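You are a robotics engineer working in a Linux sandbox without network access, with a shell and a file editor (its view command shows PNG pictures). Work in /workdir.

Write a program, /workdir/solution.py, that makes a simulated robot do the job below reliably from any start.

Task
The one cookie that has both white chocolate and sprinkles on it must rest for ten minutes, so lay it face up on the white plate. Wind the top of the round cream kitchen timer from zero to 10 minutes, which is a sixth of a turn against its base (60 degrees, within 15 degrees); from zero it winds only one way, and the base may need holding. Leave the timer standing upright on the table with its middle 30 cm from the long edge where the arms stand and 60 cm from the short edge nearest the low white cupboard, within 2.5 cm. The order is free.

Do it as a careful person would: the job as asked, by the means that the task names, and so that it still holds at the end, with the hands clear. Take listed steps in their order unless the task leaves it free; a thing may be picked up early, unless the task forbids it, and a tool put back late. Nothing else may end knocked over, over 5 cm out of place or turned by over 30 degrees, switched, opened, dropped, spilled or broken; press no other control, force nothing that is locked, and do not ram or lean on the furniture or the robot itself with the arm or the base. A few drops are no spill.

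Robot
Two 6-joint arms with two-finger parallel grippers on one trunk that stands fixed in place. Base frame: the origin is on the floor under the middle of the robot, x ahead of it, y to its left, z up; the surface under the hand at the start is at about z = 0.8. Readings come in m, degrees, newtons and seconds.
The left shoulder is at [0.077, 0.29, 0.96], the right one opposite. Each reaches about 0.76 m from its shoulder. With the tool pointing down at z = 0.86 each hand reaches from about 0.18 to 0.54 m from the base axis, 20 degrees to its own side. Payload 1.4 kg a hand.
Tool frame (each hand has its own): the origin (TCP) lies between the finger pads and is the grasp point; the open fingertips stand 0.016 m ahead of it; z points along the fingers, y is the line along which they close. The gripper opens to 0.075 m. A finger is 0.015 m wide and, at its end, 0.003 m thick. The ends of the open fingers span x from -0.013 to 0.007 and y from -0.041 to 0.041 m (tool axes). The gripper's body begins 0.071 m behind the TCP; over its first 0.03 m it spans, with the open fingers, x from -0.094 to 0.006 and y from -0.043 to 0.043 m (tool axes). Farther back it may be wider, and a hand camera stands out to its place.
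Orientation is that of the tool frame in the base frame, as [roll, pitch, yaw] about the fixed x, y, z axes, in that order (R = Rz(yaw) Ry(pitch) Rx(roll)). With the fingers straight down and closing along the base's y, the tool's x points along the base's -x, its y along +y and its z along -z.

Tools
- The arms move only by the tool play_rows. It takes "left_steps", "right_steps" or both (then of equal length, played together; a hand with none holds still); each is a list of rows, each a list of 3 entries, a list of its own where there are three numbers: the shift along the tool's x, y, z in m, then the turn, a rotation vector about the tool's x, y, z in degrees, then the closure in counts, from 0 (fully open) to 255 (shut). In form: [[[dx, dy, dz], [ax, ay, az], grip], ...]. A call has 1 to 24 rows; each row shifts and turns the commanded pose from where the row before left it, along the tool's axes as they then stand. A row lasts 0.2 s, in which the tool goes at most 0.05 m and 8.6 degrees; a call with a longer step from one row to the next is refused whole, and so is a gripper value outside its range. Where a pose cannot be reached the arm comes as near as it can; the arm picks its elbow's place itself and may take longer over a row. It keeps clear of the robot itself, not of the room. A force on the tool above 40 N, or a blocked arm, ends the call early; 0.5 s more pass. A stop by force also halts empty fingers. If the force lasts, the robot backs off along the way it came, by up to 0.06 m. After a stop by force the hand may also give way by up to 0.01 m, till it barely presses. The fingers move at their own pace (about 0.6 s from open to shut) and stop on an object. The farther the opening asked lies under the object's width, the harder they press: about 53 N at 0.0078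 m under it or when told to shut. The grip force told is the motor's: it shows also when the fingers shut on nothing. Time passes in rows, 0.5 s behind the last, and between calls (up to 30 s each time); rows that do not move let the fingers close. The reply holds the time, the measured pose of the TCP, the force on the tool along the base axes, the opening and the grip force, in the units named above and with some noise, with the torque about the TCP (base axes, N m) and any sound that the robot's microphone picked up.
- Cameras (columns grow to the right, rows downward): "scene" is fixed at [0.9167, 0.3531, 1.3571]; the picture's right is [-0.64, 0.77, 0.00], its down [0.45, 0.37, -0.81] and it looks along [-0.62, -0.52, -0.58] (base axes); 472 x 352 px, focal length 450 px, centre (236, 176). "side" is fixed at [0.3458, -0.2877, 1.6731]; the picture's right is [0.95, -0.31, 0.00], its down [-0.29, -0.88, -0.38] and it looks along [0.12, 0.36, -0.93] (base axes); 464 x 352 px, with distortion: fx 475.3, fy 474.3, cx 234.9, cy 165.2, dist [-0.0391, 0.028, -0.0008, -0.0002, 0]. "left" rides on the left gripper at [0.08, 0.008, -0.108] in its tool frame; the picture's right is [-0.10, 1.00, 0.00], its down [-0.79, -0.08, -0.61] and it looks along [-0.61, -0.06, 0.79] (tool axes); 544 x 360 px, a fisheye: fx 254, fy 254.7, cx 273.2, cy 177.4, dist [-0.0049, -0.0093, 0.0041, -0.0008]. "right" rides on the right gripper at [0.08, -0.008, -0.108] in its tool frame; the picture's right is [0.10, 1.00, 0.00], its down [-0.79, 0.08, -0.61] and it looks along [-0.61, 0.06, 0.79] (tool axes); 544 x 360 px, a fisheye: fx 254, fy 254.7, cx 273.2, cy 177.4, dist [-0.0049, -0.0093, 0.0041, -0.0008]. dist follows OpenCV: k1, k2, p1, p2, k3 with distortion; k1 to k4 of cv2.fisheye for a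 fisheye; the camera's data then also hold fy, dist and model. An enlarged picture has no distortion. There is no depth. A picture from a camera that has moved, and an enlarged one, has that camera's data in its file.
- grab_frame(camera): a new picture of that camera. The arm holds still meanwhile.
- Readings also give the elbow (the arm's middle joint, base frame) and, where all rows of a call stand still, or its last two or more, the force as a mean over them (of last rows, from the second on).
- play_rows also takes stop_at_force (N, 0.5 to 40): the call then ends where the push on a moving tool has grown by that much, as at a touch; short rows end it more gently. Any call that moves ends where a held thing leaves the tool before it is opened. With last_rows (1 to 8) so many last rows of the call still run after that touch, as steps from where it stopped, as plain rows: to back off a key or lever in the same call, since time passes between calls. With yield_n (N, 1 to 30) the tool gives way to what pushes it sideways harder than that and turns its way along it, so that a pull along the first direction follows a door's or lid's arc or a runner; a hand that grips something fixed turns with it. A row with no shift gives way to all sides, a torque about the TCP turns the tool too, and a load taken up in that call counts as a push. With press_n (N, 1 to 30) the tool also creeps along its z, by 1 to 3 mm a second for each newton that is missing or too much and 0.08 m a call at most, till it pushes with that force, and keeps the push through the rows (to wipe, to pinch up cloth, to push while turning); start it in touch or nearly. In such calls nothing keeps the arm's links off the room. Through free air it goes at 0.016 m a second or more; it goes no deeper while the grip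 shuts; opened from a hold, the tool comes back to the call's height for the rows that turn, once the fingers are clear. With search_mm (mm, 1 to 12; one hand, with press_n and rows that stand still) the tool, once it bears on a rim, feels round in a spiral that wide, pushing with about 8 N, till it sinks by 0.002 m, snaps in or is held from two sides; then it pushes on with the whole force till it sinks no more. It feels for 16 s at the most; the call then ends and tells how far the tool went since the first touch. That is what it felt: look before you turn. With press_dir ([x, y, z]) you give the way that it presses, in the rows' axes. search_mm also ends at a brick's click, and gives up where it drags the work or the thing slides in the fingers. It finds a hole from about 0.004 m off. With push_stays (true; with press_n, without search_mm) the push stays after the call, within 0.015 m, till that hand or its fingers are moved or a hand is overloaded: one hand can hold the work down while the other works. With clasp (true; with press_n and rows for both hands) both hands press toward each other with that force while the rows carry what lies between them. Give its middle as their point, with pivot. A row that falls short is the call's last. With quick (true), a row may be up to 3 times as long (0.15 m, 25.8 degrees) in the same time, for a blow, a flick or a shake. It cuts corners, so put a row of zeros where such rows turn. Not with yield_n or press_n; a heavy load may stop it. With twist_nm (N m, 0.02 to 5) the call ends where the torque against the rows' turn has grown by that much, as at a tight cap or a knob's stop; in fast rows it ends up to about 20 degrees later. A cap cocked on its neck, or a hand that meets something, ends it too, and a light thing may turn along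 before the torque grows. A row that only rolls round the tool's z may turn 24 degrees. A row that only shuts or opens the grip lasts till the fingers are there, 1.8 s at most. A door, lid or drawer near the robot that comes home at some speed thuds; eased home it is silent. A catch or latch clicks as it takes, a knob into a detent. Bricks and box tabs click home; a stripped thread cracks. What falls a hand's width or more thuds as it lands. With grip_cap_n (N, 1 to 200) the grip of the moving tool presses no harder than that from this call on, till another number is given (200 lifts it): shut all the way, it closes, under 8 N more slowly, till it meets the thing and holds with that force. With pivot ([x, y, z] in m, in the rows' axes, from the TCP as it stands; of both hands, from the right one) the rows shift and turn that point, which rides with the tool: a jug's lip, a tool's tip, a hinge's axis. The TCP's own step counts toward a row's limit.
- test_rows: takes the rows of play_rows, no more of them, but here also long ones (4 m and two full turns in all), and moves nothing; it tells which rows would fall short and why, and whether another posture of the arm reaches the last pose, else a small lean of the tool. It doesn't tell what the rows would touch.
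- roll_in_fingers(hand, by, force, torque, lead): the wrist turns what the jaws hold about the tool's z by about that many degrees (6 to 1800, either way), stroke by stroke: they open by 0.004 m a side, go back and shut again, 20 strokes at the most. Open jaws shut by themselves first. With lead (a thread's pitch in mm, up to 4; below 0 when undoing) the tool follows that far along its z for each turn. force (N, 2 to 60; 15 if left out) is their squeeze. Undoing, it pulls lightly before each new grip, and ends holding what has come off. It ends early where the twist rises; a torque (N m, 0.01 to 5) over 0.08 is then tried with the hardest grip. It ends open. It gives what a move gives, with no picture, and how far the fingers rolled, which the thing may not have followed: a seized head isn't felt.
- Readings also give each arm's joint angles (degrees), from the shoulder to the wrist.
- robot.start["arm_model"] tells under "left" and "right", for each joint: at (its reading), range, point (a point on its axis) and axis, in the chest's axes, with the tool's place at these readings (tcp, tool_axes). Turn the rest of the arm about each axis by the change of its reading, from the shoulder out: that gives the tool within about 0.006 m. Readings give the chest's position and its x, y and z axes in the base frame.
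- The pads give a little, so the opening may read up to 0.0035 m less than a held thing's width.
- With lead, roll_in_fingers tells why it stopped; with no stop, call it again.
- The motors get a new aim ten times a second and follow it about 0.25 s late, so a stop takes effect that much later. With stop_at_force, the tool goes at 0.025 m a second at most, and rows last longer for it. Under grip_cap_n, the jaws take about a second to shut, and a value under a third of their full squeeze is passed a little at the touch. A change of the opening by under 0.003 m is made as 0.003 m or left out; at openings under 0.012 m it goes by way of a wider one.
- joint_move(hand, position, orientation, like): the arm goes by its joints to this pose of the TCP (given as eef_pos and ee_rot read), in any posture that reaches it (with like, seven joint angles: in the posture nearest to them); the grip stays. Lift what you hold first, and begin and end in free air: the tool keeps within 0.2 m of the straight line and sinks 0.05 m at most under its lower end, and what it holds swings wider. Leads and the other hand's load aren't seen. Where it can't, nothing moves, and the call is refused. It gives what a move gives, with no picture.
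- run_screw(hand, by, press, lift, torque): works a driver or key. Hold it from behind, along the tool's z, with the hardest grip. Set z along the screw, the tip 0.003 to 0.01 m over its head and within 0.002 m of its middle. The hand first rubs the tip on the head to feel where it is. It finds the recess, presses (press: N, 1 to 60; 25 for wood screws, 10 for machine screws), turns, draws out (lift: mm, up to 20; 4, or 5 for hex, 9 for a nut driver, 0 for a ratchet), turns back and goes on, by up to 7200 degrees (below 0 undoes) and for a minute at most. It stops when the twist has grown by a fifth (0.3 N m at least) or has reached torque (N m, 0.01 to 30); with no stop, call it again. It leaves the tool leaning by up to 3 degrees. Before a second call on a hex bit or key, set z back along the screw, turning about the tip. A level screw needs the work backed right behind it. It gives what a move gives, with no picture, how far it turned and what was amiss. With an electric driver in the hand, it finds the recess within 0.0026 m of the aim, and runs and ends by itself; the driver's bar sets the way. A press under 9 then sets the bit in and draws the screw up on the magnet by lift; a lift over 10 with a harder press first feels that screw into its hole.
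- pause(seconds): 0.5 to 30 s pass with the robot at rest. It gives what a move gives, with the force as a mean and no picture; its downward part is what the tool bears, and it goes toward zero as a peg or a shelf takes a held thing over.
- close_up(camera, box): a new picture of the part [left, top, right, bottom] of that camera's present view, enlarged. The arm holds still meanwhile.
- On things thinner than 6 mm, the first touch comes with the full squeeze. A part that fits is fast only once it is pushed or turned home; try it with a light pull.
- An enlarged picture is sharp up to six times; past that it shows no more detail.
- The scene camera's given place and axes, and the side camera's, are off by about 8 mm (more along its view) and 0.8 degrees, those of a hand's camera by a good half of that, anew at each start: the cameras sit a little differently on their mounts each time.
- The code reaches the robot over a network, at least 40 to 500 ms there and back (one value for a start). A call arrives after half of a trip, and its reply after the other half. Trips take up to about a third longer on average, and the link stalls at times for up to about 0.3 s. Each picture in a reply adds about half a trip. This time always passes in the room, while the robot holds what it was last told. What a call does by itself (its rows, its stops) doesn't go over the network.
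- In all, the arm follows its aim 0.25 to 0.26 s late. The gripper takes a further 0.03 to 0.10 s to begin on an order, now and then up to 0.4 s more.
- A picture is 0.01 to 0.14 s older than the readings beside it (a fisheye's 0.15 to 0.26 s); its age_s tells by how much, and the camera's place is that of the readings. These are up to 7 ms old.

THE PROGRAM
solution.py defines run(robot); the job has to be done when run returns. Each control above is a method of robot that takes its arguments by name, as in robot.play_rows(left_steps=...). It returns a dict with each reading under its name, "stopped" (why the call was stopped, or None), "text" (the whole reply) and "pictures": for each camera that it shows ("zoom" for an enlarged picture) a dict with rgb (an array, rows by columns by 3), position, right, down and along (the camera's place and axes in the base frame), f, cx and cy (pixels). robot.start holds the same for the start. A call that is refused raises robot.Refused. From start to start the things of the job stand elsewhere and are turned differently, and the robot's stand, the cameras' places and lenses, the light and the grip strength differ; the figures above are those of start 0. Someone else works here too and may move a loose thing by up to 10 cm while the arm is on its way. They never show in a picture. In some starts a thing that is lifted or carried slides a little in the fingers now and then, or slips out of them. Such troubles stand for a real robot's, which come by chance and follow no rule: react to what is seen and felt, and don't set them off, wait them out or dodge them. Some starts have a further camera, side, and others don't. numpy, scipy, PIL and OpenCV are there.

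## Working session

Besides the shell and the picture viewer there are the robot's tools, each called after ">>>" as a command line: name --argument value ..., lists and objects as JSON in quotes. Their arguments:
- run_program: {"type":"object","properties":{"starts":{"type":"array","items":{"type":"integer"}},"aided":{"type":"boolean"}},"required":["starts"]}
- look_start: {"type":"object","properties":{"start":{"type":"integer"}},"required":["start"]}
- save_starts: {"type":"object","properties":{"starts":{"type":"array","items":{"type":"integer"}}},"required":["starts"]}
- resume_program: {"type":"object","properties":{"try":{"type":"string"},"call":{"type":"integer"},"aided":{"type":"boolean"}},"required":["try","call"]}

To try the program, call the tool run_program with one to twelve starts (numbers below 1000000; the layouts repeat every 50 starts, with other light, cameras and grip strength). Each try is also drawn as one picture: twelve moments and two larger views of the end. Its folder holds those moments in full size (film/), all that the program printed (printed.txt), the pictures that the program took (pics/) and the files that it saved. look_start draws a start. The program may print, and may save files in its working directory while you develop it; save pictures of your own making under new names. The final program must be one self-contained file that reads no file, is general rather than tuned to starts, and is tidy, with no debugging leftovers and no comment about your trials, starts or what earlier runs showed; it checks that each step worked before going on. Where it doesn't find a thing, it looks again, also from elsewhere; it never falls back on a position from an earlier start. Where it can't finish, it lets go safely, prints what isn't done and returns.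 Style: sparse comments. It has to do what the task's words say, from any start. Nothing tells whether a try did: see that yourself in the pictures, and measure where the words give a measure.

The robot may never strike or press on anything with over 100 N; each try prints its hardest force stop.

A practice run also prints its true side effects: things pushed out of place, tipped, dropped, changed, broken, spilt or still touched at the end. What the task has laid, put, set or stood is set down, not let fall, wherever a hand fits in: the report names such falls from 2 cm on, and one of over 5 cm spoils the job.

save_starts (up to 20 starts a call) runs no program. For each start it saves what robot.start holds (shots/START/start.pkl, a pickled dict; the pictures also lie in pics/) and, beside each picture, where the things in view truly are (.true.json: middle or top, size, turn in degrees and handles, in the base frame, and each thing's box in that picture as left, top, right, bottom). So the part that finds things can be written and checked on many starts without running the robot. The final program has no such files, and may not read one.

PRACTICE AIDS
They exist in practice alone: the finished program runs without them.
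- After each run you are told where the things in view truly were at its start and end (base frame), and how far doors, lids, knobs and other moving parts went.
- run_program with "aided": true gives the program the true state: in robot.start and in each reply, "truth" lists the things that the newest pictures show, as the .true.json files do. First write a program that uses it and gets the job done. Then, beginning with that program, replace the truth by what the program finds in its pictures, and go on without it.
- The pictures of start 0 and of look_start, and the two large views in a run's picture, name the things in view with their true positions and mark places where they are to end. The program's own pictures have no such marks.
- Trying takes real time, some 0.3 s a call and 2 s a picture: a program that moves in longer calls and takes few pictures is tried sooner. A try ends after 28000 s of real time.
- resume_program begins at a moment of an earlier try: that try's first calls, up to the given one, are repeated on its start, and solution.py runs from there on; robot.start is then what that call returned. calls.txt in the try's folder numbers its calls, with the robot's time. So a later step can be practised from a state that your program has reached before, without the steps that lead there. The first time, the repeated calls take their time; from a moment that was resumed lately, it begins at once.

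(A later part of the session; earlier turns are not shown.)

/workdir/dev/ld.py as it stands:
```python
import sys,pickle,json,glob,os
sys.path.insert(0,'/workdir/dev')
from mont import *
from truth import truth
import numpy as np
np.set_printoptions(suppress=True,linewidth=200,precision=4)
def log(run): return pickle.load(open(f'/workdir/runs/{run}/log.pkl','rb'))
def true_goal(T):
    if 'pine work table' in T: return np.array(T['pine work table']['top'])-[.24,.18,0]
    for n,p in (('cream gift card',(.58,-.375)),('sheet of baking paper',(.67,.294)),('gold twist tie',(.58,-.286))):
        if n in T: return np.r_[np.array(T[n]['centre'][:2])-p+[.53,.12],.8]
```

```bash
cd /workdir && for s in 53 54 57 62 64; do echo == $s; grep -n -B7 -A4 "left the tool" runs/055_start$s/trace.txt | cut -c1-200 | head -40; done; cat dev/trace.py
```

```text
== 53
20- 25  28.9   find_timer(V6) -> [443.9, 93.3, 800.0]
21- 25  28.9     sight_timer(V6, [464.9, 104.2, 800.0]) -> ([443.9, 93.3, 800.2] V7)
22- 26  28.9       fit_timer(V7, [464.9, 104.2, 800.0], 0.002) -> (0.769 [443.9, 93.3, 800.2])
23- 26  28.9   find_cookie(V6) -> [338.3, -17.4, 800.0]
24- 26  28.9     sight_cookie(V6, [343.3, -16.4, 800.0], 0.300) -> [338.3, -17.4, 800.0]
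25- 27  28.9   park(left)
26- 27  28.9   park(right)
27: 27  28.9 carry_timer() !! Setback('the left arm was stopped: stopped in row 1 (left hand): the held thing left the tool; the commanded pose is now the measured one')
28- 27  28.9   take_timer(W(left c0.8 [443.9, 93.3, 843.0] h-88 t22)) -> W(left c0.8 [443.9, 93.3, 843.0] h-88 t22)
29- 27  28.9     glide(left, [442.8, 130.9, 901.7], R(h-88.3 t22.0 r-0.0))
30- 27  28.9       move(left, [251.6, 334.3, 961.9], R(h-11.0 t5.7 r-3.4), 0.015, 6) @ ([247.2, 333.4, 962.0] R(h-10.5 t5.5 r-3.5)) o75.1/0.0 f[-4.1, 0.2, -2.9]
31- 28  77.1       move(left, [289.9, 293.6, 949.9], R(h-26.5 t9.5 r-4.7), 0.015, 6) @ ([286.6, 293.6, 948.6] R(h-26.5 t9.4 r-5.1)) o75.1/0.1 f[-3.8, -1.3, -1.2]
--
59- 48 113.7     move(left, [452.2, 115.1, 874.1], R(h-57.8 t21.3 r-0.4), 0.015, 6) @ ([452.3, 111.9, 878.4] R(h-58.3 t21.7 r-0.5)) o60.9/43.1 f[6.9, -2.6, -2.1]
60- 49 115.6     move(left, [460.1, 131.9, 875.3], R(h-27.7 t21.4 r-0.1), 0.015, 6) @ ([459.5, 132.4, 874.4] R(h-27.8 t21.3 r-0.2)) o60.9/42.9 f[3.0, -0.9, -1.5]
61- 50 117.5     move(left, [468.0, 148.7, 876.5], R(h2.4 t21.7 r0.0), 0.015, 6) @ ([465.9, 147.8, 877.0] R(h2.1 t21.9 r-0.4)) o60.9/43.2 f[-3.7, 1.0, -3.5]
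62- 51 119.5     move(left, [475.8, 165.5, 877.7], R(h32.6 t22.0 r0.0), 0.015, 6) @ ([477.3, 164.7, 884.6] R(h32.9 t22.3 r-0.5)) o61.9/0.1 f[-7.5, 3.5, -2.4]
63- 52 121.4   look(left) -> V14 err [0.0, -4.7, -0.3] rest [0.1, -4.2, 0.1] n7
64- 54 122.5   sight_timer(V14, [480.1, 168.2, 818.0]) -> ([482.4, 153.4, 801.3] V15)
65- 55 122.5     fit_timer(V15, [480.1, 168.2, 818.0], 0.008) -> (0.786 [482.4, 153.4, 801.3])
66: 55 122.5   touch_down(left, [478.4, 170.4, 886.7], R(h32.6 t22.0 r0.0)) !! Setback('the left arm was stopped: stopped in row 1 (left hand): the held thing left the tool; the commanded pose is now 
67: 55 122.5     move(left, [478.4, 170.4, 883.0], R(h32.6 t22.0 r0.0)) !! Setback('the left arm was stopped: stopped in row 1 (left hand): the held thing left the tool; the commanded pose is now the 
68- 56 129.5 fingers(left, 0.075) @ ([481.3, 156.5, 888.5] R(h32.6 t23.7 r-2.5)) o75.1/0.0 f[-0.2, -0.3, 0.2]
69- 57 131.0 move(left, [470.6, 151.0, 905.0], R(h32.6 t23.7 r-2.5), 0.015) @ ([471.1, 152.4, 898.6] R(h32.5 t23.2 r-2.0)) o75.1/0.1 f[2.7, -0.6, -0.4]
70- 58 132.3 park(left)
71- 58 132.3   move(left, [210.0, 380.0, 970.0], R(h0.0 t0.0 r0.0)) @ ([207.9, 376.9, 972.9] R(h0.2 t0.8 r0.2)) o75.1/0.1 f[3.7, 0.9, 3.1]
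== 54
22- 26  28.6       fit_timer(V7, [615.4, -291.0, 800.0], 0.002) -> (0.291 [589.6, -293.5, 800.1])
23- 26  28.6     sight_timer(V6, [685.8, 42.5, 800.0]) -> ([670.9, 41.9, 801.4] V8)
24- 27  28.6       fit_timer(V8, [685.8, 42.5, 800.0], 0.002) -> (0.731 [670.9, 41.9, 801.4])
25- 27  28.6   find_cookie(V6) -> [408.3, -32.0, 800.0]
26- 27  28.6     sight_cookie(V6, [410.3, -32.0, 800.0], 0.300) -> [408.3, -32.0, 800.0]
27- 28  28.6   park(left)
28- 28  28.6   park(right)
29: 28  28.6 carry_timer() !! Setback('the left arm was stopped: stopped in row 1 (left hand): the held thing left the tool; the commanded pose is now the measured one')
30- 28  28.6   take_timer(W(left c1.0 [670.9, 41.9, 843.0] h-3 t58)) -> W(left c1.0 [670.9, 41.9, 843.0] h-3 t58)
31- 28  28.6     glide(left, [600.8, 45.5, 897.7], R(h-2.9 t58.0 r0.0))
32- 28  28.6       move(left, [256.2, 344.2, 965.3], R(h-1.5 t7.8 r-0.0), 0.015, 6) @ ([252.8, 344.4, 967.1] R(h-1.8 t7.4 r-0.3)) o75.0/0.0 f[-0.1, 2.4, 1.5]
33- 29  79.1       move(left, [299.3, 306.8, 956.8], R(h-1.7 t14.0 r-0.1), 0.015, 6) @ ([297.4, 304.9, 957.2] R(h-1.9 t13.8 r-0.7)) o75.0/0.1 f[-2.6, 1.8, -0.7]
--
65- 53 120.1     move(left, [629.9, 76.1, 892.8], R(h-21.1 t58.1 r-0.1), 0.015, 6) @ ([629.5, 74.3, 893.1] R(h-20.6 t58.2 r-0.3)) o60.2/42.0 f[5.2, -1.7, -3.5]
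66- 54 121.6     move(left, [596.2, 109.8, 891.8], R(h-39.2 t58.1 r-0.1), 0.015, 6) @ ([598.0, 110.5, 893.6] R(h-38.9 t58.5 r-0.2)) o60.2/42.0 f[1.0, -1.2, -2.6]
67- 55 123.1     move(left, [562.5, 143.5, 890.8], R(h-57.4 t58.0 r-0.0), 0.015, 6) @ ([566.2, 142.9, 889.7] R(h-57.2 t58.4 r0.4)) o60.2/42.5 f[2.5, -1.3, -5.0]
68- 56 124.5     move(left, [528.9, 177.1, 889.7], R(h-75.6 t58.0 r-0.0), 0.015, 6) @ ([530.9, 178.4, 901.5] R(h-75.8 t57.9 r2.0)) o60.2/42.2 f[-7.9, -2.0, -2.3]
69- 57 126.0   look(left) -> V15 err [3.6, 6.4, 2.5] rest [-0.4, 3.7, 0.0] n7
70- 59 127.2   sight_timer(V15, [531.0, 168.6, 834.0]) -> ([531.4, 175.1, 847.7] V16)
71- 60 127.2     fit_timer(V16, [531.0, 168.6, 834.0], 0.008) -> (0.615 [531.4, 175.1, 847.7])
72: 60 127.2   touch_down(left, [529.0, 177.1, 856.6], R(h-75.6 t58.0 r-0.0)) !! Setback('the left arm was stopped: stopped in row 1 (left hand): the held thing left the tool; the commanded pose is no
73- 60 127.2     move(left, [529.0, 177.1, 899.3], R(h-75.6 t58.0 r-0.0)) @ ([528.3, 179.8, 897.4] R(h-75.4 t57.8 r0.1)) o60.2/42.1 f[-6.3, -0.2, -2.1]
74- 61 133.2     move(left, [529.0, 177.1, 892.4], R(h-75.6 t58.0 r-0.0)) @ ([529.8, 177.6, 895.3] R(h-75.7 t58.1 r0.1)) o60.2/42.2 f[-2.9, 0.9, -1.5]
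75- 62 134.5     move(left, [529.0, 177.1, 890.3], R(h-75.6 t58.0 r-0.0)) @ ([530.7, 176.7, 891.0] R(h-75.4 t58.3 r0.2)) o60.2/42.3 f[-1.9, 1.2, 1.1]
76- 63 135.8     move(left, [529.0, 177.1, 886.0], R(h-75.6 t58.0 r-0.0)) @ ([529.0, 176.7, 885.1] R(h-75.6 t58.2 r-0.1)) o60.2/42.4 f[-1.7, -0.5, -1.5]
77- 64 137.1     move(left, [529.0, 177.1, 880.1], R(h-75.6 t58.0 r-0.0)) @ ([530.1, 176.0, 883.9] R(h-75.8 t58.7 r0.0)) o60.5/0.1 f[0.0, -0.4, 0.9]
78: 65 138.3     move(left, [530.1, 176.0, 878.9], R(h-75.8 t58.7 r0.0)) !! Setback('the left arm was stopped: stopped in row 1 (left hand): the held thing left the tool; the commanded pose is now the
79- 66 139.0 fingers(left, 0.075) @ ([530.0, 175.5, 884.3] R(h-75.8 t58.8 r-0.0)) o75.0/0.0 f[1.3, -0.2, -0.4]
80- 67 140.3 move(left, [523.7, 200.4, 905.0], R(h-75.8 t58.8 r-0.0), 0.015) @ ([520.2, 199.6, 895.7] R(h-75.5 t58.0 r-1.1)) o75.0/0.0 f[0.8, -0.6, -2.5]
81- 68 141.5 park(left)
82- 68 141.5   move(left, [210.0, 380.0, 970.0], R(h0.0 t0.0 r0.0)) @ ([216.5, 382.1, 970.6] R(h-0.8 t1.7 r-0.8)) o75.0/0.1 f[3.5, 1.6, 2.1]
== 57
20- 25  28.9   find_timer(V6) -> [680.5, 124.2, 800.0]
21- 25  28.9     sight_timer(V6, [690.5, 119.3, 800.0]) -> ([680.5, 124.2, 801.3] V7)
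22- 26  28.9       fit_timer(V7, [690.5, 119.3, 800.0], 0.002) -> (0.786 [680.5, 124.2, 801.3])
23- 26  28.9   find_cookie(V6) -> [376.5, -89.0, 800.0]
24- 26  28.9     sight_cookie(V6, [382.5, -90.0, 800.0], 0.300) -> [376.5, -89.0, 800.0]
25- 27  28.9   park(left)
26- 27  28.9   park(right)
27: 27  28.9 carry_timer() !! Setback('the left arm was stopped: stopped in row 1 (left hand): the held thing left the tool; the commanded pose is now the measured one')
28- 27  28.9   take_timer(W(left c0.7 [680.5, 124.2, 843.0] h-26 t50)) -> W(left c0.7 [680.5, 124.2, 843.0] h-26 t50)
29- 27  28.9     glide(left, [623.7, 151.7, 899.1], R(h-25.8 t50.0 r0.0))
30- 27  28.9       move(left, [250.3, 359.2, 971.9], R(h-5.0 t3.5 r1.9), 0.015, 6) @ ([244.4, 357.1, 969.0] R(h-5.2 t2.6 r1.3)) o75.0/0.1 f[0.5, 1.9, -0.4]
31- 28  76.6       move(left, [297.0, 333.2, 962.8], R(h-7.4 t8.7 r0.7), 0.015, 6) @ ([297.3, 333.9, 963.6] R(h-7.6 t8.7 r0.7)) o75.0/0.0 f[-3.7, 0.4, -1.6]
--
57- 48 106.9       move(left, [673.2, 127.7, 857.1], R(h-25.8 t50.0 r0.0)) @ ([674.2, 126.7, 857.6] R(h-25.6 t49.7 r-0.0)) o75.0/0.0 f[1.9, -0.1, -0.2]
58- 49 113.2     fingers(left, 0) @ ([674.3, 127.2, 857.0] R(h-25.5 t49.7 r-0.0)) o60.5/40.4 f[-4.4, 1.0, -0.4]
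59- 50 115.0   settle(left, [674.3, 127.2, 875.0], R(h-25.5 t49.7 r-0.0))
60- 50 115.0     move(left, [674.3, 127.2, 875.0], R(h-25.5 t49.7 r-0.0)) @ ([669.2, 128.7, 859.1] R(h-25.6 t47.8 r-0.4)) o60.5/40.7 f[3.6, 0.1, -1.5]
61- 51 116.4     move(left, [674.3, 127.2, 875.0], R(h-25.5 t49.7 r-0.0)) @ ([668.2, 129.0, 860.2] R(h-25.4 t47.5 r-0.5)) o60.5/40.7 f[1.1, 0.1, -3.1]
62- 52 117.7     move(left, [674.3, 127.2, 875.0], R(h-25.5 t49.7 r-0.0)) @ ([671.0, 128.2, 867.9] R(h-25.6 t48.3 r-0.3)) o60.5/40.8 f[0.3, -0.3, -4.5]
63- 53 119.0     move(left, [674.3, 127.2, 875.0], R(h-25.5 t49.7 r-0.0)) @ ([676.3, 126.3, 878.1] R(h-25.5 t50.6 r0.3)) o60.5/40.4 f[8.2, -0.9, -2.4]
64: 54 120.3   glide(left, [519.5, 213.9, 875.1], R(h30.0 t50.0 r-0.0)) !! Setback('the left arm was stopped: stopped in row 1 (left hand): the held thing left the tool; the commanded pose is now the 
65- 54 120.3     move(left, [624.0, 155.5, 877.1], R(h-7.0 t50.4 r0.1), 0.015, 6) @ ([628.8, 155.5, 884.8] R(h-7.5 t51.6 r0.2)) o53.3/0.0 f[8.8, -2.2, -0.8]
66: 55 121.8     move(left, [571.7, 184.7, 876.1], R(h11.5 t50.2 r0.0), 0.015, 6) !! Setback('the left arm was stopped: stopped in row 1 (left hand): the held thing left the tool; the commanded pose i
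67- 56 122.6 fingers(left, 0.075) @ ([632.3, 154.7, 892.7] R(h-7.1 t53.4 r-0.2)) o74.7/0.0 f[-0.3, 0.5, -0.2]
68- 57 124.0 move(left, [608.4, 157.8, 905.0], R(h-7.1 t53.4 r-0.2), 0.015) @ ([609.4, 158.8, 898.8] R(h-7.1 t52.6 r-0.0)) o74.7/0.1 f[6.7, -1.2, 0.2]
69- 58 125.2 park(left)
70- 58 125.2   move(left, [210.0, 380.0, 970.0], R(h0.0 t0.0 r0.0)) @ ([212.3, 376.2, 969.1] R(h0.1 t1.2 r-0.0)) o74.7/0.0 f[4.3, 1.0, 1.0]
== 62
20- 25  25.7   find_timer(V6) -> [567.3, 2.2, 800.0]
21- 25  25.7     sight_timer(V6, [584.1, 14.6, 800.0]) -> ([567.3, 2.2, 800.9] V7)
22- 26  25.7       fit_timer(V7, [584.1, 14.6, 800.0], 0.002) -> (0.576 [567.3, 2.2, 800.9])
23- 26  25.7   find_cookie(V6) -> [421.5, -105.5, 800.0]
24- 26  25.7     sight_cookie(V6, [423.5, -100.5, 800.0], 0.300) -> [421.5, -105.5, 800.0]
25- 27  25.7   park(left)
26- 27  25.7   park(right)
27: 27  25.7 carry_timer() !! Setback('the left arm was stopped: stopped in row 4 (left hand): the held thing left the tool; the commanded pose is now the measured one')
28- 27  25.7   take_timer(W(left c0.3 [567.3, 2.2, 843.0] h-20 t38)) -> W(left c0.3 [567.3, 2.2, 843.0] h-20 t38)
29- 27  25.7     glide(left, [518.3, 20.4, 900.7], R(h-20.4 t38.0 r0.0))
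30- 27  25.7       move(left, [246.8, 332.6, 968.6], R(h-7.3 t3.9 r-1.5), 0.015, 6) @ ([243.0, 333.0, 969.6] R(h-7.4 t3.8 r-1.6)) o74.9/0.0 f[2.9, 1.2, 2.5]
31- 28  72.5       move(left, [285.6, 288.0, 958.9], R(h-9.2 t8.7 r-1.7), 0.015, 6) @ ([283.2, 287.8, 956.9] R(h-9.0 t8.0 r-1.9)) o74.9/0.1 f[-3.3, 1.3, -2.0]
--
55- 47 100.5     settle(left, [560.8, 4.6, 858.7], R(h-20.4 t38.0 r0.0))
56- 47 100.5       move(left, [560.8, 4.6, 858.7], R(h-20.4 t38.0 r0.0)) @ ([561.2, 4.1, 858.3] R(h-20.4 t37.9 r0.1)) o74.9/0.1 f[-1.3, 0.9, 1.3]
57- 48 106.7     fingers(left, 0) @ ([561.5, 4.4, 858.3] R(h-20.4 t37.9 r0.0)) o60.8/39.4 f[1.2, -0.6, 1.6]
58- 49 108.5   settle(left, [561.5, 4.4, 876.3], R(h-20.4 t37.9 r0.0))
59- 49 108.5     move(left, [561.5, 4.4, 876.3], R(h-20.4 t37.9 r0.0)) @ ([557.4, 7.5, 860.2] R(h-20.4 t36.4 r0.2)) o60.8/39.7 f[-2.7, 0.7, -2.3]
60- 50 109.7     move(left, [561.5, 4.4, 876.3], R(h-20.4 t37.9 r0.0)) @ ([554.9, 7.5, 867.4] R(h-20.6 t35.5 r0.3)) o60.8/40.0 f[-3.0, 2.1, -4.1]
61- 51 110.9     move(left, [561.5, 4.4, 876.3], R(h-20.4 t37.9 r0.0)) @ ([560.8, 5.2, 874.8] R(h-20.4 t37.1 r0.2)) o60.8/40.0 f[-1.6, 1.4, -4.0]
62: 52 112.0   glide(left, [571.5, 120.9, 876.7], R(h-29.4 t38.0 r0.0)) !! Setback('the left arm was stopped: stopped in row 4 (left hand): the held thing left the tool; the commanded pose is now the 
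63: 52 112.0     move(left, [566.1, 63.0, 875.8], R(h-24.9 t37.5 r0.1), 0.015, 6) !! Setback('the left arm was stopped: stopped in row 4 (left hand): the held thing left the tool; the commanded pose i
64- 53 113.5 touch_down(left, [575.5, 57.8, 800.0], R(h-24.4 t40.9 r-0.3))
65- 53 113.5   move(left, [575.5, 57.8, 886.3], R(h-24.4 t40.9 r-0.3)) @ ([574.4, 56.6, 888.2] R(h-24.5 t40.9 r-0.3)) o0.0/31.9 f[-8.8, 4.2, -0.6]
66- 54 115.0   move(left, [575.5, 57.8, 883.2], R(h-24.4 t40.9 r-0.3)) @ ([576.1, 56.6, 887.9] R(h-24.4 t41.3 r-0.3)) o0.0/32.0 f[2.2, -0.6, 2.9]
67- 55 116.2   move(left, [575.5, 57.8, 882.9], R(h-24.4 t40.9 r-0.3)) @ ([576.3, 59.1, 883.5] R(h-24.4 t41.3 r-0.4)) o0.0/32.1 f[0.3, 0.4, 1.6]
== 64
20- 25  29.5   find_timer(V6) -> [723.5, 145.4, 800.0]
21- 25  29.5     sight_timer(V6, [736.4, 140.4, 800.0]) -> ([723.5, 145.4, 801.0] V7)
22- 26  29.5       fit_timer(V7, [736.4, 140.4, 800.0], 0.002) -> (0.771 [723.5, 145.4, 801.0])
23- 26  29.5   find_cookie(V6) -> [416.5, 62.5, 800.0]
24- 26  29.5     sight_cookie(V6, [418.5, 62.5, 800.0], 0.300) -> [416.5, 62.5, 800.0]
25- 27  29.5   park(left)
26- 27  29.5   park(right)
27: 27  29.5 carry_timer() !! Setback('the left arm was stopped: stopped in row 4 (left hand): the held thing left the tool; the commanded pose is now the measured one')
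28- 27  29.5   take_timer(W(left c1.4 [723.5, 145.4, 843.0] h-3 t62)) -> W(left c1.4 [723.5, 145.4, 843.0] h-3 t62)
29- 27  29.5     glide(left, [649.9, 149.4, 896.9], R(h-3.1 t62.0 r0.0))
30- 27  29.5       move(left, [253.2, 356.5, 958.7], R(h0.2 t12.0 r0.8), 0.015, 6) @ ([247.5, 356.2, 958.9] R(h-0.4 t11.3 r0.7)) o74.9/0.1 f[-2.0, 0.9, -1.6]
31- 28  76.6       move(left, [302.8, 330.6, 951.0], R(h-0.2 t18.3 r0.6), 0.015, 6) @ ([302.2, 331.8, 949.9] R(h-0.2 t18.4 r0.3)) o74.9/0.0 f[-4.7, 0.4, -3.7]
--
59- 51 110.8     settle(left, [714.4, 145.9, 854.9], R(h-3.1 t62.0 r0.0))
60- 51 110.8       move(left, [714.4, 145.9, 854.9], R(h-3.1 t62.0 r0.0)) @ ([713.6, 145.1, 857.0] R(h-3.2 t62.3 r0.1)) o74.9/0.1 f[5.9, -1.2, -0.3]
61- 52 117.4     fingers(left, 0) @ ([714.4, 146.4, 857.1] R(h-3.2 t62.2 r-0.1)) o60.8/41.0 f[-3.7, 0.6, 1.5]
62- 53 119.5   settle(left, [714.4, 146.4, 891.1], R(h-3.2 t62.2 r-0.1))
63- 53 119.5     move(left, [714.4, 146.4, 891.1], R(h-3.2 t62.2 r-0.1)) @ ([710.3, 146.2, 859.3] R(h-3.3 t59.4 r0.5)) o60.8/40.6 f[-5.7, 1.7, -3.0]
64- 54 121.4     move(left, [714.4, 146.4, 891.1], R(h-3.2 t62.2 r-0.1)) @ ([708.6, 148.2, 883.2] R(h-3.3 t60.4 r0.2)) o60.8/40.0 f[7.7, -1.6, -2.7]
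65- 55 123.1     move(left, [714.4, 146.4, 891.1], R(h-3.2 t62.2 r-0.1)) @ ([711.8, 146.3, 887.7] R(h-3.3 t61.2 r0.0)) o60.8/40.3 f[8.7, -2.7, -4.1]
66: 56 124.4   glide(left, [568.5, 229.3, 888.9], R(h-48.6 t62.0 r0.0)) !! Setback('the left arm was stopped: stopped in row 4 (left hand): the held thing left the tool; the commanded pose is now the 
67: 56 124.4     move(left, [664.0, 174.0, 888.1], R(h-18.4 t61.4 r-0.1), 0.015, 6) !! Setback('the left arm was stopped: stopped in row 4 (left hand): the held thing left the tool; the commanded pose
68- 57 127.6 fingers(left, 0.075) @ ([671.8, 170.8, 910.6] R(h-18.3 t65.5 r0.3)) o74.9/0.0 f[-0.3, -0.8, -0.6]
69- 58 128.9 move(left, [645.8, 179.3, 905.0], R(h-18.3 t65.5 r0.3), 0.015) @ ([645.0, 177.5, 897.1] R(h-18.1 t64.7 r0.2)) o74.9/0.0 f[10.2, -2.7, -1.7]
70- 59 130.2 park(left)
71- 59 130.2   move(left, [210.0, 380.0, 970.0], R(h0.0 t0.0 r0.0)) @ ([211.5, 381.0, 970.6] R(h-0.1 t1.3 r-0.4)) o74.9/0.0 f[-0.8, -1.0, -0.9]


import pickle, time, functools, traceback
LOG, LINES = [], []
class Rec:
    def __init__(self, robot):
        self._r = robot; self.start = robot.start; self.Refused = robot.Refused; self.t = 0; LOG.append(('start', {}, robot.start))
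    def __getattr__(self, name):
        f = getattr(self._r, name)
        def g(**kw):
            r = f(**kw); LOG.append((name, kw, r)); CLOCK[0] = r.get('time_s', CLOCK[0])
            if r.get('heard'): LINES.append('HEARD %s' % r['heard']); print('heard', r['heard'], len(LOG) - 1)
            return r
        return g
CLOCK = [0]; DEPTH = [0]; VIEWS = {}
def _s(x):
    if isinstance(x, View): return 'V%d' % _keep(x)
    if isinstance(x, Arm): return x.side
    if isinstance(x, Way): return 'W(%s c%.1f %s h%.0f t%.0f)' % (x.arm.side, x.cost, _s(x.spot), x.heading, x.tilt)
    if isinstance(x, np.ndarray) and x.shape == (3, 3): return 'R(h%.1f t%.1f r%.1f)' % (azimuth(x[:, 1]) - 90, math.degrees(math.acos(-x[2, 2])), math.degrees(math.asin(x[2, 1])))
    if isinstance(x, np.ndarray): return str((x * 1000).round(1).tolist()) if x.size < 7 else 'arr'
    if isinstance(x, (float, np.floating)): return '%.3f' % x
    if isinstance(x, (list, tuple)): return '(' + ' '.join(_s(y) for y in x[:6]) + ')'
    return 'f' if callable(x) else str(x)
def _keep(v):
    VIEWS.setdefault(id(v), (len(VIEWS), v)); return VIEWS[id(v)][0]
def _trace(owner, name, post=None):
    f = owner[name] if isinstance(owner, dict) else getattr(owner, name)
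    @functools.wraps(f)
    def g(*a, **k):
        at = len(LINES); LINES.append('%3d %5.1f %s%s(%s)' % (len(LOG), CLOCK[0], '  ' * DEPTH[0], name, ', '.join(_s(x) for x in a if not isinstance(x, Job)))); DEPTH[0] += 1
        try:
            r = f(*a, **k); LINES[at] += ('' if r is None else ' -> ' + _s(r)) + (' ' + post(*a) if post else ''); return r
        except Exception as e:
            LINES[at] += ' !! %r' % e; raise
        finally: DEPTH[0] -= 1
    if isinstance(owner, dict): owner[name] = g
    else: setattr(owner, name, g)
_pose = lambda a, *_: '@ %s o%.1f/%.1f f%s' % (_s(a.pose()), a.opening * 1000, a.squeeze, LOG[-1][2].get(a.side + '_wrist_force'))
for _n in ('move', 'fingers', 'bear_down'): _trace(Arm, _n, _pose)
for _n in ('settle', 'glide', 'touch_down', 'park', 'pinch'): _trace(Arm, _n)
_trace(Arm, 'find_mount', lambda a, v: _s(a.mount))
_trace(Job, 'survey', lambda j: 'goal %s offs %s' % (_s(j.goal), [np.degrees(a.offsets).round(1).tolist() for a in j.arms]))
_trace(Job, 'read_dial', lambda j: 'zero %s wound %s' % (j.zero, j.wound))
_trace(Job, 'look', lambda j, a: 'err ' + _s(a.error()[3:]) + ' rest ' + _s(a.rest[3:]) + ' n%d' % len(a.samples))
for _n in ('meet_timer', 'sight_timer', 'find_timer', 'find_plate', 'sight_cookie', 'find_cookie', 'find_things', 'take_cookie', 'range_cookie', 'slide_cookie', 'take_timer', 'carry_timer', 'lay_cookie', 'twist_dial', 'wind'): _trace(Job, _n)
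for _n in ('fit_timer', 'find_mark'): _trace(globals(), _n)
_run = run
def run(robot):
    try: _run(Rec(robot))
    finally:
        open('trace.txt', 'w').write('\n'.join(LINES) + '\n')
        pickle.dump(LOG, open('log.pkl', 'wb')); pickle.dump({k: v.__dict__ for k, v in VIEWS.values()}, open('views.pkl', 'wb'))
```

```bash
cd /workdir && sed -n 62,110p runs/055_start62/trace.txt | cut -c1-190; echo; grep -n -B12 -A12 "no longer" runs/055_start62/trace.txt | cut -c1-190 | head -80
```

```text
 52 112.0   glide(left, [571.5, 120.9, 876.7], R(h-29.4 t38.0 r0.0)) !! Setback('the left arm was stopped: stopped in row 4 (left hand): the held thing left the tool; the commanded pose is n
 52 112.0     move(left, [566.1, 63.0, 875.8], R(h-24.9 t37.5 r0.1), 0.015, 6) !! Setback('the left arm was stopped: stopped in row 4 (left hand): the held thing left the tool; the commanded
 53 113.5 touch_down(left, [575.5, 57.8, 800.0], R(h-24.4 t40.9 r-0.3))
 53 113.5   move(left, [575.5, 57.8, 886.3], R(h-24.4 t40.9 r-0.3)) @ ([574.4, 56.6, 888.2] R(h-24.5 t40.9 r-0.3)) o0.0/31.9 f[-8.8, 4.2, -0.6]
 54 115.0   move(left, [575.5, 57.8, 883.2], R(h-24.4 t40.9 r-0.3)) @ ([576.1, 56.6, 887.9] R(h-24.4 t41.3 r-0.3)) o0.0/32.0 f[2.2, -0.6, 2.9]
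 55 116.2   move(left, [575.5, 57.8, 882.9], R(h-24.4 t40.9 r-0.3)) @ ([576.3, 59.1, 883.5] R(h-24.4 t41.3 r-0.4)) o0.0/32.1 f[0.3, 0.4, 1.6]
 56 117.3   move(left, [575.5, 57.8, 878.5], R(h-24.4 t40.9 r-0.3)) @ ([574.1, 57.5, 878.4] R(h-24.5 t40.5 r-0.3)) o0.0/32.8 f[0.9, -0.8, 1.1]
 57 118.5   move(left, [575.5, 57.8, 873.4], R(h-24.4 t40.9 r-0.3)) @ ([577.8, 57.1, 879.0] R(h-24.3 t41.5 r-0.3)) o0.0/32.2 f[-1.1, 0.3, 2.3]
 58 119.7   move(left, [577.8, 57.1, 874.0], R(h-24.3 t41.5 r-0.3)) @ ([579.0, 56.2, 877.3] R(h-24.4 t41.9 r-0.3)) o0.0/32.4 f[0.0, 0.0, 2.3]
 59 120.9   move(left, [579.0, 56.2, 872.3], R(h-24.4 t41.9 r-0.3)) @ ([582.3, 55.1, 876.9] R(h-24.3 t42.9 r-0.3)) o0.0/31.9 f[-3.1, 1.7, 3.6]
 60 122.1   move(left, [582.3, 55.1, 871.9], R(h-24.3 t42.9 r-0.3)) @ ([585.3, 53.7, 876.5] R(h-24.4 t43.9 r-0.3)) o0.0/32.2 f[-3.9, 1.9, 4.6]
 61 123.3   move(left, [585.3, 53.7, 894.6], R(h-24.4 t43.9 r-0.3), 0.010) @ ([581.3, 55.8, 877.7] R(h-24.3 t42.4 r-0.2)) o0.0/32.5 f[-6.5, 3.5, 0.4]
 62 124.5 fingers(left, 0.075) @ ([579.6, 56.3, 876.0] R(h-24.4 t41.5 r-0.2)) o74.9/0.1 f[2.7, -1.5, 1.3]
 63 125.7 move(left, [561.5, 64.6, 905.0], R(h-24.4 t41.5 r-0.2), 0.015) @ ([562.2, 65.0, 894.2] R(h-24.2 t40.3 r-0.1)) o74.9/0.0 f[5.6, -2.6, -0.5]
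 64 126.9 park(left)
 64 126.9   move(left, [210.0, 380.0, 970.0], R(h0.0 t0.0 r0.0)) @ ([211.0, 380.8, 974.5] R(h-0.0 t0.7 r-0.4)) o74.9/0.2 f[2.5, -0.1, 0.9]
 65 129.9 park(right)
 65 129.9 find_things()
 66 129.9   find_plate(V14) -> [696.4, -191.1, 800.0]
 66 129.9   find_timer(V14) -> [575.0, 42.8, 800.0]
 66 129.9     sight_timer(V14, [567.3, 2.2, 800.0])
 67 129.9       fit_timer(V15, [567.3, 2.2, 800.0], 0.002) -> (0.269 [579.3, 8.1, 800.5])
 67 129.9     sight_timer(V14, [592.4, 54.0, 800.0]) -> ([575.0, 42.8, 801.0] V16)
 68 129.9       fit_timer(V16, [592.4, 54.0, 800.0], 0.002) -> (0.716 [575.0, 42.8, 801.0])
 68 129.9   find_cookie(V14) -> [421.5, -105.5, 800.0]
 68 129.9     sight_cookie(V14, [421.5, -105.5, 800.0], 0.220) -> [421.5, -105.5, 800.0]
 69 129.9   park(left)
 69 129.9   park(right)
 69 129.9 carry_timer()
 69 129.9   take_timer(W(left c0.2 [575.0, 42.8, 843.0] h-27 t34)) -> W(left c0.2 [575.0, 42.8, 843.0] h-27 t34)
 69 129.9     glide(left, [531.5, 64.5, 901.1], R(h-26.5 t34.0 r0.0))
 69 129.9       move(left, [251.0, 341.3, 965.3], R(h-3.3 t4.9 r-1.2), 0.015, 6) @ ([244.7, 343.3, 964.1] R(h-3.5 t3.8 r-0.7)) o74.9/0.2 f[-1.6, 2.3, 0.1]
 70 141.3       move(left, [291.1, 301.7, 956.1], R(h-6.6 t9.1 r-1.8), 0.015, 6) @ ([290.5, 302.7, 955.6] R(h-6.7 t8.9 r-1.6)) o74.9/0.0 f[-3.4, 0.8, -1.4]
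 71 142.9       move(left, [331.1, 262.2, 946.9], R(h-10.0 t13.2 r-2.1), 0.015, 6) @ ([330.8, 262.2, 947.7] R(h-9.9 t13.5 r-2.5)) o74.9/0.0 f[0.0, 0.7, -1.1]
 72 144.2       move(left, [371.2, 222.7, 937.8], R(h-13.3 t17.4 r-2.2), 0.015, 6) @ ([371.8, 223.1, 938.6] R(h-13.5 t17.3 r-2.3)) o74.9/0.0 f[0.9, 0.5, 0.2]
 73 145.6       move(left, [411.3, 183.1, 928.6], R(h-16.7 t21.6 r-2.0), 0.015, 6) @ ([410.8, 183.1, 929.2] R(h-16.5 t21.7 r-1.9)) o74.9/0.0 f[-4.3, 2.1, -0.3]
 74 147.0       move(left, [451.3, 143.6, 919.4], R(h-20.0 t25.8 r-1.6), 0.015, 6) @ ([453.3, 144.6, 922.0] R(h-19.8 t26.1 r-1.7)) o74.9/0.0 f[0.0, 0.5, 0.3]
 75 148.5       move(left, [491.4, 104.1, 910.2], R(h-23.3 t29.9 r-0.9), 0.015, 6) @ ([492.9, 103.4, 909.7] R(h-23.1 t29.8 r-1.0)) o74.9/0.1 f[-4.5, 2.5, -1.4]
 76 149.9       move(left, [531.5, 64.5, 901.1], R(h-26.5 t34.0 r0.0), 0.015, 6) @ ([531.2, 63.8, 902.4] R(h-26.4 t34.4 r0.1)) o74.9/0.0 f[-3.9, 2.5, 0.4]
 77 151.3     meet_timer(left) -> ([573.5, 43.3, 801.1] V18)
 77 151.3       look(left) -> V17 err [-1.2, 8.3, -6.4] rest [-0.3, 2.0, -0.9] n7
 79 152.4       sight_timer(V17, [575.0, 42.8, 800.0]) -> ([573.5, 43.3, 801.1] V18)
 80 152.4         fit_timer(V18, [575.0, 42.8, 800.0], 0.008) -> (0.814 [573.5, 43.3, 801.1])
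 80 152.4     settle(left, [537.9, 61.3, 870.7], R(h-26.5 t34.0 r0.0))
 80 152.4       move(left, [537.9, 61.3, 870.7], R(h-26.5 t34.0 r0.0)) @ ([541.5, 59.9, 876.4] R(h-26.5 t34.8 r-0.0)) o74.9/0.0 f[-6.0, 3.4, 0.5]
 81 157.4       move(left, [537.9, 61.3, 870.7], R(h-26.5 t34.0 r0.0)) @ ([537.8, 61.4, 869.0] R(h-26.8 t33.9 r0.3)) o74.9/0.1 f[1.1, -0.1, 0.7]
 82 158.6     meet_timer(left) -> ([573.8, 43.1, 801.2] V20)
 82 158.6       look(left) -> V19 err [-0.7, 7.8, -6.3] rest [0.2, 1.3, -0.4] n8
 84 159.6       sight_timer(V19, [575.0, 42.8, 800.0]) -> ([573.8, 43.1, 801.2] V20)

143-110 199.7 park(left)
144-110 199.7   move(left, [210.0, 380.0, 970.0], R(h0.0 t0.0 r0.0)) @ ([210.8, 382.4, 975.2] R(h-0.2 t0.5 r-0.2)) o74.9/0.0 f[5.1, 0.3, 3.2]
145-111 202.5 park(right)
146-111 202.5 find_things()
147-112 202.5   find_plate(V25) -> [696.4, -191.1, 800.0]
148-112 202.5   find_timer(V25) -> [584.7, 115.3, 800.0]
149-112 202.5     sight_timer(V25, [577.5, 117.5, 800.0]) -> ([584.7, 115.3, 800.8] V26)
150-113 202.5       fit_timer(V26, [577.5, 117.5, 800.0], 0.002) -> (0.529 [584.7, 115.3, 800.8])
151-113 202.5   find_cookie(V25) -> [421.5, -105.5, 800.0]
152-113 202.5     sight_cookie(V25, [421.5, -105.5, 800.0], 0.220) -> [421.5, -105.5, 800.0]
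153-114 202.5   park(left)
154-114 202.5   park(right)
155:114 202.5 lay_cookie() !! Setback('the cookie is no longer where it was')
156:114 202.5   take_cookie(W(right c0.5 [421.5, -105.5, 800.0] h18 t46)) !! Setback('the cookie is no longer where it was')
157-114 202.5     glide(right, [364.9, -124.2, 899.7], R(h18.3 t46.0 r0.0))
158-114 202.5       move(right, [237.5, -324.7, 961.0], R(h0.6 t9.4 r2.2), 0.015, 6) @ ([235.5, -324.5, 960.4] R(h0.9 t8.8 r2.4)) o74.9/0.2 f[-0.4, 0.2, 0.0]
159-115 212.9       move(right, [269.4, -274.6, 945.7], R(h5.1 t18.6 r2.7), 0.015, 6) @ ([269.6, -275.7, 947.2] R(h5.1 t18.9 r3.0)) o74.9/0.0 f[4.7, -1.8, 3.0]
160-116 214.5       move(right, [301.2, -224.4, 930.4], R(h9.6 t27.8 r2.5), 0.015, 6) @ ([301.3, -224.1, 932.7] R(h10.0 t28.3 r2.5)) o74.9/0.0 f[-0.1, -1.2, 2.0]
161-117 216.1       move(right, [333.1, -174.3, 915.0], R(h14.1 t36.9 r1.6), 0.015, 6) @ ([334.2, -173.1, 914.9] R(h14.1 t36.8 r1.5)) o74.9/0.1 f[-0.7, -1.7, 1.2]
162-118 217.7       move(right, [364.9, -124.2, 899.7], R(h18.3 t46.0 r-0.0), 0.015, 6) @ ([364.9, -124.6, 899.4] R(h18.0 t46.0 r0.7)) o74.9/0.3 f[1.1, -0.7, 2.9]
163-119 219.1     look(right) -> V27 err [-5.6, -4.4, -3.3] rest [-1.0, -2.1, -0.5] n4
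164-121 220.2     sight_cookie(V27, [421.5, -105.5, 800.0], 0.180) -> [417.5, -105.5, 800.0]
165-122 220.2     settle(right, [413.7, -106.7, 836.7], R(h18.3 t46.0 r0.0))
166-122 220.2       move(right, [413.7, -106.7, 836.7], R(h18.3 t46.0 r0.0)) @ ([410.1, -107.4, 834.1] R(h18.2 t45.6 r-0.5)) o74.9/0.1 f[-4.6, -3.3, 0.8]
167-123 225.1       move(right, [413.7, -106.7, 836.7], R(h18.3 t46.0 r0.0)) @ ([413.6, -106.4, 836.8] R(h18.1 t46.1 r-0.3)) o74.9/0.0 f[-2.3, -0.3, -0.5]
168-124 226.3     look(right) -> V28 err [-5.9, -3.3, -3.7] rest [-1.2, -0.5, -1.1] n5
```

```bash
cd /workdir && grep -n -B3 -A25 "no longer" runs/055_start64/trace.txt | cut -c1-190 | head -90
```

```text
149-111 214.2     sight_cookie(V25, [416.5, 62.5, 800.0], 0.220) -> [416.5, 62.5, 800.0]
150-112 214.2   park(left)
151-112 214.2   park(right)
152:112 214.2 carry_timer() !! Setback('the timer is no longer where it was')
153:112 214.2   take_timer(W(left c0.1 [584.1, 221.4, 843.0] h-9 t26)) !! Setback('the timer is no longer where it was')
154-112 214.2     glide(left, [543.2, 227.6, 901.6], R(h-8.5 t26.0 r-0.0))
155-112 214.2       move(left, [261.1, 361.4, 963.2], R(h-1.3 t3.7 r-0.7), 0.015, 6) @ ([254.0, 362.3, 963.7] R(h-1.7 t3.1 r-0.1)) o74.5/0.0 f[0.0, 1.2, -0.3]
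156-113 226.3       move(left, [308.1, 339.1, 952.9], R(h-2.5 t7.4 r-0.8), 0.015, 6) @ ([306.1, 340.0, 952.7] R(h-2.3 t7.1 r-0.9)) o74.5/0.1 f[-4.4, 0.4, -2.2]
157-114 228.0       move(left, [355.1, 316.8, 942.6], R(h-3.7 t11.1 r-0.8), 0.015, 6) @ ([356.9, 316.7, 944.9] R(h-4.0 t11.5 r-1.0)) o74.5/0.0 f[-6.8, 1.0, -2.7]
158-115 229.6       move(left, [402.1, 294.5, 932.4], R(h-4.9 t14.8 r-0.7), 0.015, 6) @ ([401.4, 293.4, 932.5] R(h-5.0 t14.9 r-1.0)) o74.5/0.0 f[-5.9, 1.1, -0.5]
159-116 231.1       move(left, [449.2, 272.2, 922.1], R(h-6.1 t18.6 r-0.6), 0.015, 6) @ ([450.5, 272.4, 922.4] R(h-6.2 t18.8 r-0.5)) o74.5/0.0 f[-8.0, 1.9, -1.9]
160-117 232.6       move(left, [496.2, 249.9, 911.8], R(h-7.3 t22.3 r-0.3), 0.015, 6) @ ([496.4, 250.7, 913.8] R(h-7.3 t22.2 r-0.1)) o74.5/0.1 f[-2.4, 1.3, 0.0]
161-118 234.3       move(left, [543.2, 227.6, 901.6], R(h-8.5 t26.0 r0.0), 0.015, 6) @ ([542.7, 226.7, 901.6] R(h-8.7 t25.7 r0.0)) o74.5/0.0 f[-7.1, 1.2, -0.6]
162-119 235.8     meet_timer(left) -> ([581.9, 223.3, 801.6] V28)
163-119 235.8       look(left) -> V27 err [-8.9, 3.5, 8.4] rest [-10.3, 1.4, -1.7] n6
164-121 236.9       sight_timer(V27, [584.1, 221.4, 800.0]) -> ([581.9, 223.3, 801.6] V28)
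165-122 236.9         fit_timer(V28, [584.1, 221.4, 800.0], 0.008) -> (0.800 [581.9, 223.3, 801.6])
166-122 236.9     settle(left, [544.0, 227.5, 871.2], R(h-8.5 t26.0 r-0.0))
167-122 236.9       move(left, [544.0, 227.5, 871.2], R(h-8.5 t26.0 r-0.0)) @ ([548.4, 224.0, 876.9] R(h-8.4 t27.0 r0.2)) o74.5/0.0 f[-2.8, -0.3, 1.7]
168-123 243.7       move(left, [544.0, 227.5, 871.2], R(h-8.5 t26.0 r-0.0)) @ ([545.7, 228.2, 870.3] R(h-8.2 t26.4 r-0.2)) o74.5/0.1 f[-0.1, -0.3, 1.3]
169:124 245.0     meet_timer(left) !! Setback('the timer is no longer where it was')
170-124 245.0       look(left) -> V29 err [16.9, 2.7, 8.5] rest [14.2, 0.3, -2.1] n7
171-126 246.2       sight_timer(V29, [584.1, 221.4, 800.0])
172-127 246.2         fit_timer(V30, [584.1, 221.4, 800.0], 0.008) -> (0.083 [600.1, 224.7, 776.9])
173-127 246.2 park(left)
174-127 246.2   move(left, [556.9, 231.2, 910.0], R(h-9.1 t26.4 r-0.1), 0.020) @ ([555.8, 231.9, 894.1] R(h-9.4 t24.5 r0.1)) o74.5/0.0 f[4.3, -0.5, -1.3]
175-128 252.6   move(left, [210.0, 380.0, 970.0], R(h0.0 t0.0 r0.0)) @ ([212.4, 381.5, 974.2] R(h0.6 t1.3 r-0.5)) o74.5/0.0 f[-1.1, -1.5, -0.9]
176-129 255.3 park(right)
177-129 255.3 find_things()
178-130 255.3   find_plate(V31) -> [602.4, 5.0, 800.0]
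179-130 255.3   find_timer(V31) -> [584.2, 221.5, 800.0]
180-130 255.3     sight_timer(V31, [584.1, 221.4, 800.0]) -> ([584.2, 221.5, 801.3] V32)
181-131 255.3       fit_timer(V32, [584.1, 221.4, 800.0], 0.002) -> (0.813 [584.2, 221.5, 801.3])
182-131 255.3   find_cookie(V31) -> [416.5, 62.5, 800.0]
183-131 255.3     sight_cookie(V31, [416.5, 62.5, 800.0], 0.220) -> [416.5, 62.5, 800.0]
184-132 255.3   park(left)
185-132 255.3   park(right)
186-132 255.3 carry_timer()
187-132 255.3   take_timer(W(left c0.2 [584.2, 221.5, 843.0] h-39 t26)) -> W(left c0.2 [584.2, 221.5, 843.0] h-39 t26)
188-132 255.3     glide(left, [551.9, 247.2, 901.6], R(h-38.5 t26.0 r0.0))
189-132 255.3       move(left, [260.9, 362.4, 963.8], R(h-4.9 t4.9 r-1.5), 0.015, 6) @ ([253.1, 363.4, 962.7] R(h-5.6 t3.7 r-1.2)) o74.5/0.2 f[-4.6, 0.6, -2.6]
190-133 266.8       move(left, [309.4, 343.2, 953.4], R(h-10.5 t8.5 r-2.1), 0.015, 6) @ ([308.2, 343.2, 953.4] R(h-10.4 t8.4 r-1.9)) o74.5/0.0 f[-3.5, 1.8, -1.2]
191-134 268.5       move(left, [357.9, 324.0, 943.1], R(h-16.2 t12.1 r-2.4), 0.015, 6) @ ([358.4, 323.2, 944.8] R(h-16.0 t12.1 r-2.3)) o74.5/0.1 f[-5.8, 0.2, -2.1]
192-135 269.9       move(left, [406.4, 304.8, 932.7], R(h-21.8 t15.6 r-2.3), 0.015, 6) @ ([408.1, 305.8, 934.7] R(h-21.3 t15.7 r-2.7)) o74.5/0.0 f[-4.6, 1.4, -1.8]
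193-136 271.4       move(left, [454.9, 285.6, 922.3], R(h-27.4 t19.1 r-1.9), 0.015, 6) @ ([453.7, 285.1, 923.1] R(h-27.4 t19.2 r-1.9)) o74.5/0.0 f[-4.9, 0.2, -1.7]
194-137 272.9       move(left, [503.4, 266.4, 911.9], R(h-33.0 t22.6 r-1.1), 0.015, 6) @ ([504.9, 266.4, 912.5] R(h-33.1 t22.6 r-0.8)) o74.5/0.3 f[-8.0, 0.1, -1.3]
```

```bash
cd /workdir && grep -n "survey\|look(\|find_timer\|find_plate\|find_cookie\|carry_timer\|lay_cookie\|wind\|read_dial\|twist" runs/055_start64/trace.txt | cut -c1-170; cat dev/vw.py
```

```text
5:  3   4.2 survey() goal [574.5, 222.5, 800.0] offs [[1.0, -4.2, 4.9, -6.2, 0.9, 1.6], [0.3, 0.7, -1.3, 3.2, -0.4, -1.2]]
19: 25  29.5   find_plate(V6) -> [602.4, 5.0, 800.0]
20: 25  29.5   find_timer(V6) -> [723.5, 145.4, 800.0]
23: 26  29.5   find_cookie(V6) -> [416.5, 62.5, 800.0]
27: 27  29.5 carry_timer() !! Setback('the left arm was stopped: stopped in row 4 (left hand): the held thing left the tool; the commanded pose is now the measured one')
40: 36  88.9       look(left) -> V8 err [-5.5, 8.5, 31.8] rest [-9.6, 0.2, 4.4] n3
47: 41  98.2       look(left) -> V10 err [-12.7, 0.4, 17.6] rest [-19.4, -7.8, -11.9] n3
56: 48 109.6       look(left) -> V12 err [-12.2, -1.8, 17.3] rest [-22.8, -9.6, -13.6] n3
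74: 61 133.6   find_plate(V14) -> [602.4, 5.0, 800.0]
75: 61 133.6   find_timer(V14) -> [668.8, 169.3, 800.0]
80: 63 133.6   find_cookie(V14) -> [416.5, 62.5, 800.0]
84: 64 133.6 carry_timer()
96: 72 157.1       look(left) -> V17 err [-15.7, -0.3, 14.1] rest [-15.1, -3.2, -6.5] n4
102: 76 163.3       look(left) -> V19 err [-11.9, -0.7, 14.1] rest [-12.2, -3.3, -7.7] n4
109: 81 170.8       look(left) -> V21 err [-9.8, -1.7, 15.3] rest [-13.1, -3.7, -8.8] n4
124: 93 190.2   look(left) -> V23 err [-14.2, 6.7, 14.0] rest [-7.6, 3.9, -3.5] n5
144:110 214.2   find_plate(V25) -> [602.4, 5.0, 800.0]
145:110 214.2   find_timer(V25) -> [584.1, 221.4, 800.0]
148:111 214.2   find_cookie(V25) -> [416.5, 62.5, 800.0]
152:112 214.2 carry_timer() !! Setback('the timer is no longer where it was')
163:119 235.8       look(left) -> V27 err [-8.9, 3.5, 8.4] rest [-10.3, 1.4, -1.7] n6
170:124 245.0       look(left) -> V29 err [16.9, 2.7, 8.5] rest [14.2, 0.3, -2.1] n7
178:130 255.3   find_plate(V31) -> [602.4, 5.0, 800.0]
179:130 255.3   find_timer(V31) -> [584.2, 221.5, 800.0]
182:131 255.3   find_cookie(V31) -> [416.5, 62.5, 800.0]
186:132 255.3 carry_timer()
197:139 275.9       look(left) -> V33 err [18.4, 8.5, 7.5] rest [13.4, 5.4, -0.8] n8
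203:143 284.2       look(left) -> V35 err [-8.3, 7.5, 7.6] rest [-13.4, 4.0, -2.4] n9
210:148 294.1       look(left) -> V37 err [-8.6, 4.4, 12.4] rest [-17.1, 1.4, -0.2] n10
223:158 310.9   look(left) -> V39 err [-11.4, 4.4, 7.0] rest [-18.8, 1.4, -5.0] n11
243:175 335.9   find_plate(V41) -> [602.4, 5.0, 800.0]
244:175 335.9   find_timer(V41) -> [579.2, 222.4, 800.0]
247:176 335.9   find_cookie(V41) -> [416.5, 62.5, 800.0]
251:177 335.9 lay_cookie()
262:185 357.3     look(right) -> V43 err [-2.7, -6.5, -8.1] rest [1.2, -2.5, -2.1] n4
266:189 363.5     look(right) -> V44 err [-2.9, -5.7, -9.1] rest [0.6, -0.9, -1.4] n5
277:200 378.2     look(right) -> V45 err [-2.8, -5.6, -9.5] rest [0.6, -0.9, -1.4] n5
306:228 413.5   find_plate(V46) -> [626.6, 77.9, 800.0]
310:231 417.4   find_plate(V47) -> [626.6, 77.9, 800.0]
329:246 438.8   find_plate(V48) -> [626.6, 77.9, 800.0]
330:246 438.8   find_timer(V48) -> [579.4, 222.3, 800.0]
333:247 438.8   find_cookie(V48) -> [621.3, 71.3, 805.0]
337:248 438.8 wind()
338:248 438.8   read_dial() -> True zero 220 wound 0
348:255 453.5       look(left) -> V50 err [-11.1, -0.0, 7.3] rest [-11.7, -3.1, -1.9] n12
352:259 460.4   twist_dial(63)
357:260 462.6         look(left) -> V52 err [-10.6, -0.6, 7.3] rest [-10.3, -3.4, -1.7] n13
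364:265 471.1         look(left) -> V54 err [-10.4, -2.9, 7.6] rest [-8.1, -5.6, -1.7] n14
371:270 478.6         look(left) -> V56 err [-11.1, -1.5, 7.1] rest [-11.8, -3.2, -4.4] n15
380:279 498.5   read_dial() -> True zero 155 wound 64
385:281 502.4       look(left) -> V58 err [-10.9, -0.1, 7.7] rest [-8.3, -2.1, -0.3] n16
393:287 510.5   find_plate(V60) -> [626.6, 77.9, 800.0]
394:287 510.5   find_timer(V60) -> [579.5, 223.6, 800.0]
397:288 510.5   find_cookie(V60) -> [621.3, 71.3, 805.0]
import sys; sys.path.insert(0,'/workdir/dev')
from ld import *
exec(''.join(open(f'/workdir/src/{n}.py').read() for n in ('a_base','b_reg','c_find','d_arm','e_job')))
def views(run):
    out={}
    for k,d in pickle.load(open(f'/workdir/runs/{run}/views.pkl','rb')).items():
        v=View.__new__(View); v.__dict__.update(d); out[k]=v
    return out
def zooms(run): return [(k,r['pictures']['zoom']) for k,(n,kw,r) in enumerate(log(run)) if n=='close_up']
class Replay:
    class Refused(Exception): pass
    def __init__(s,L): s.L=L; s.k=0; s.start=L[0][2]
    def __getattr__(s,name):
        def f(**kw):
            s.k+=1; assert s.L[s.k][0]==name,(s.k,name,s.L[s.k][0]); return s.L[s.k][2]
        return f
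def surveyed(run):
    got={}
    te=globals()['table_corner']
    def spy(views,*a): got['views']=views; return te(views,*a)
    globals()['table_corner']=spy
    L=log(run)
    if run.startswith('012'): L=[L[k] for k in (0,10,11,13,14,15,16,17,2,3,5,6,7,8,9,18)]
    else: L=L[:1]+L[3:]
    j=Job(Replay(L))
    try: j.survey()
    except Setback as e: print(e)
    globals()['table_corner']=te
    return j,got['views']
def top(v,area=(0.05,.92,-.62,.62),step=.002):
    c,seen=v.sample(grid(*area,step,TABLE_Z),v.rgb); return (c*seen[...,None])[::-1,::-1]
```

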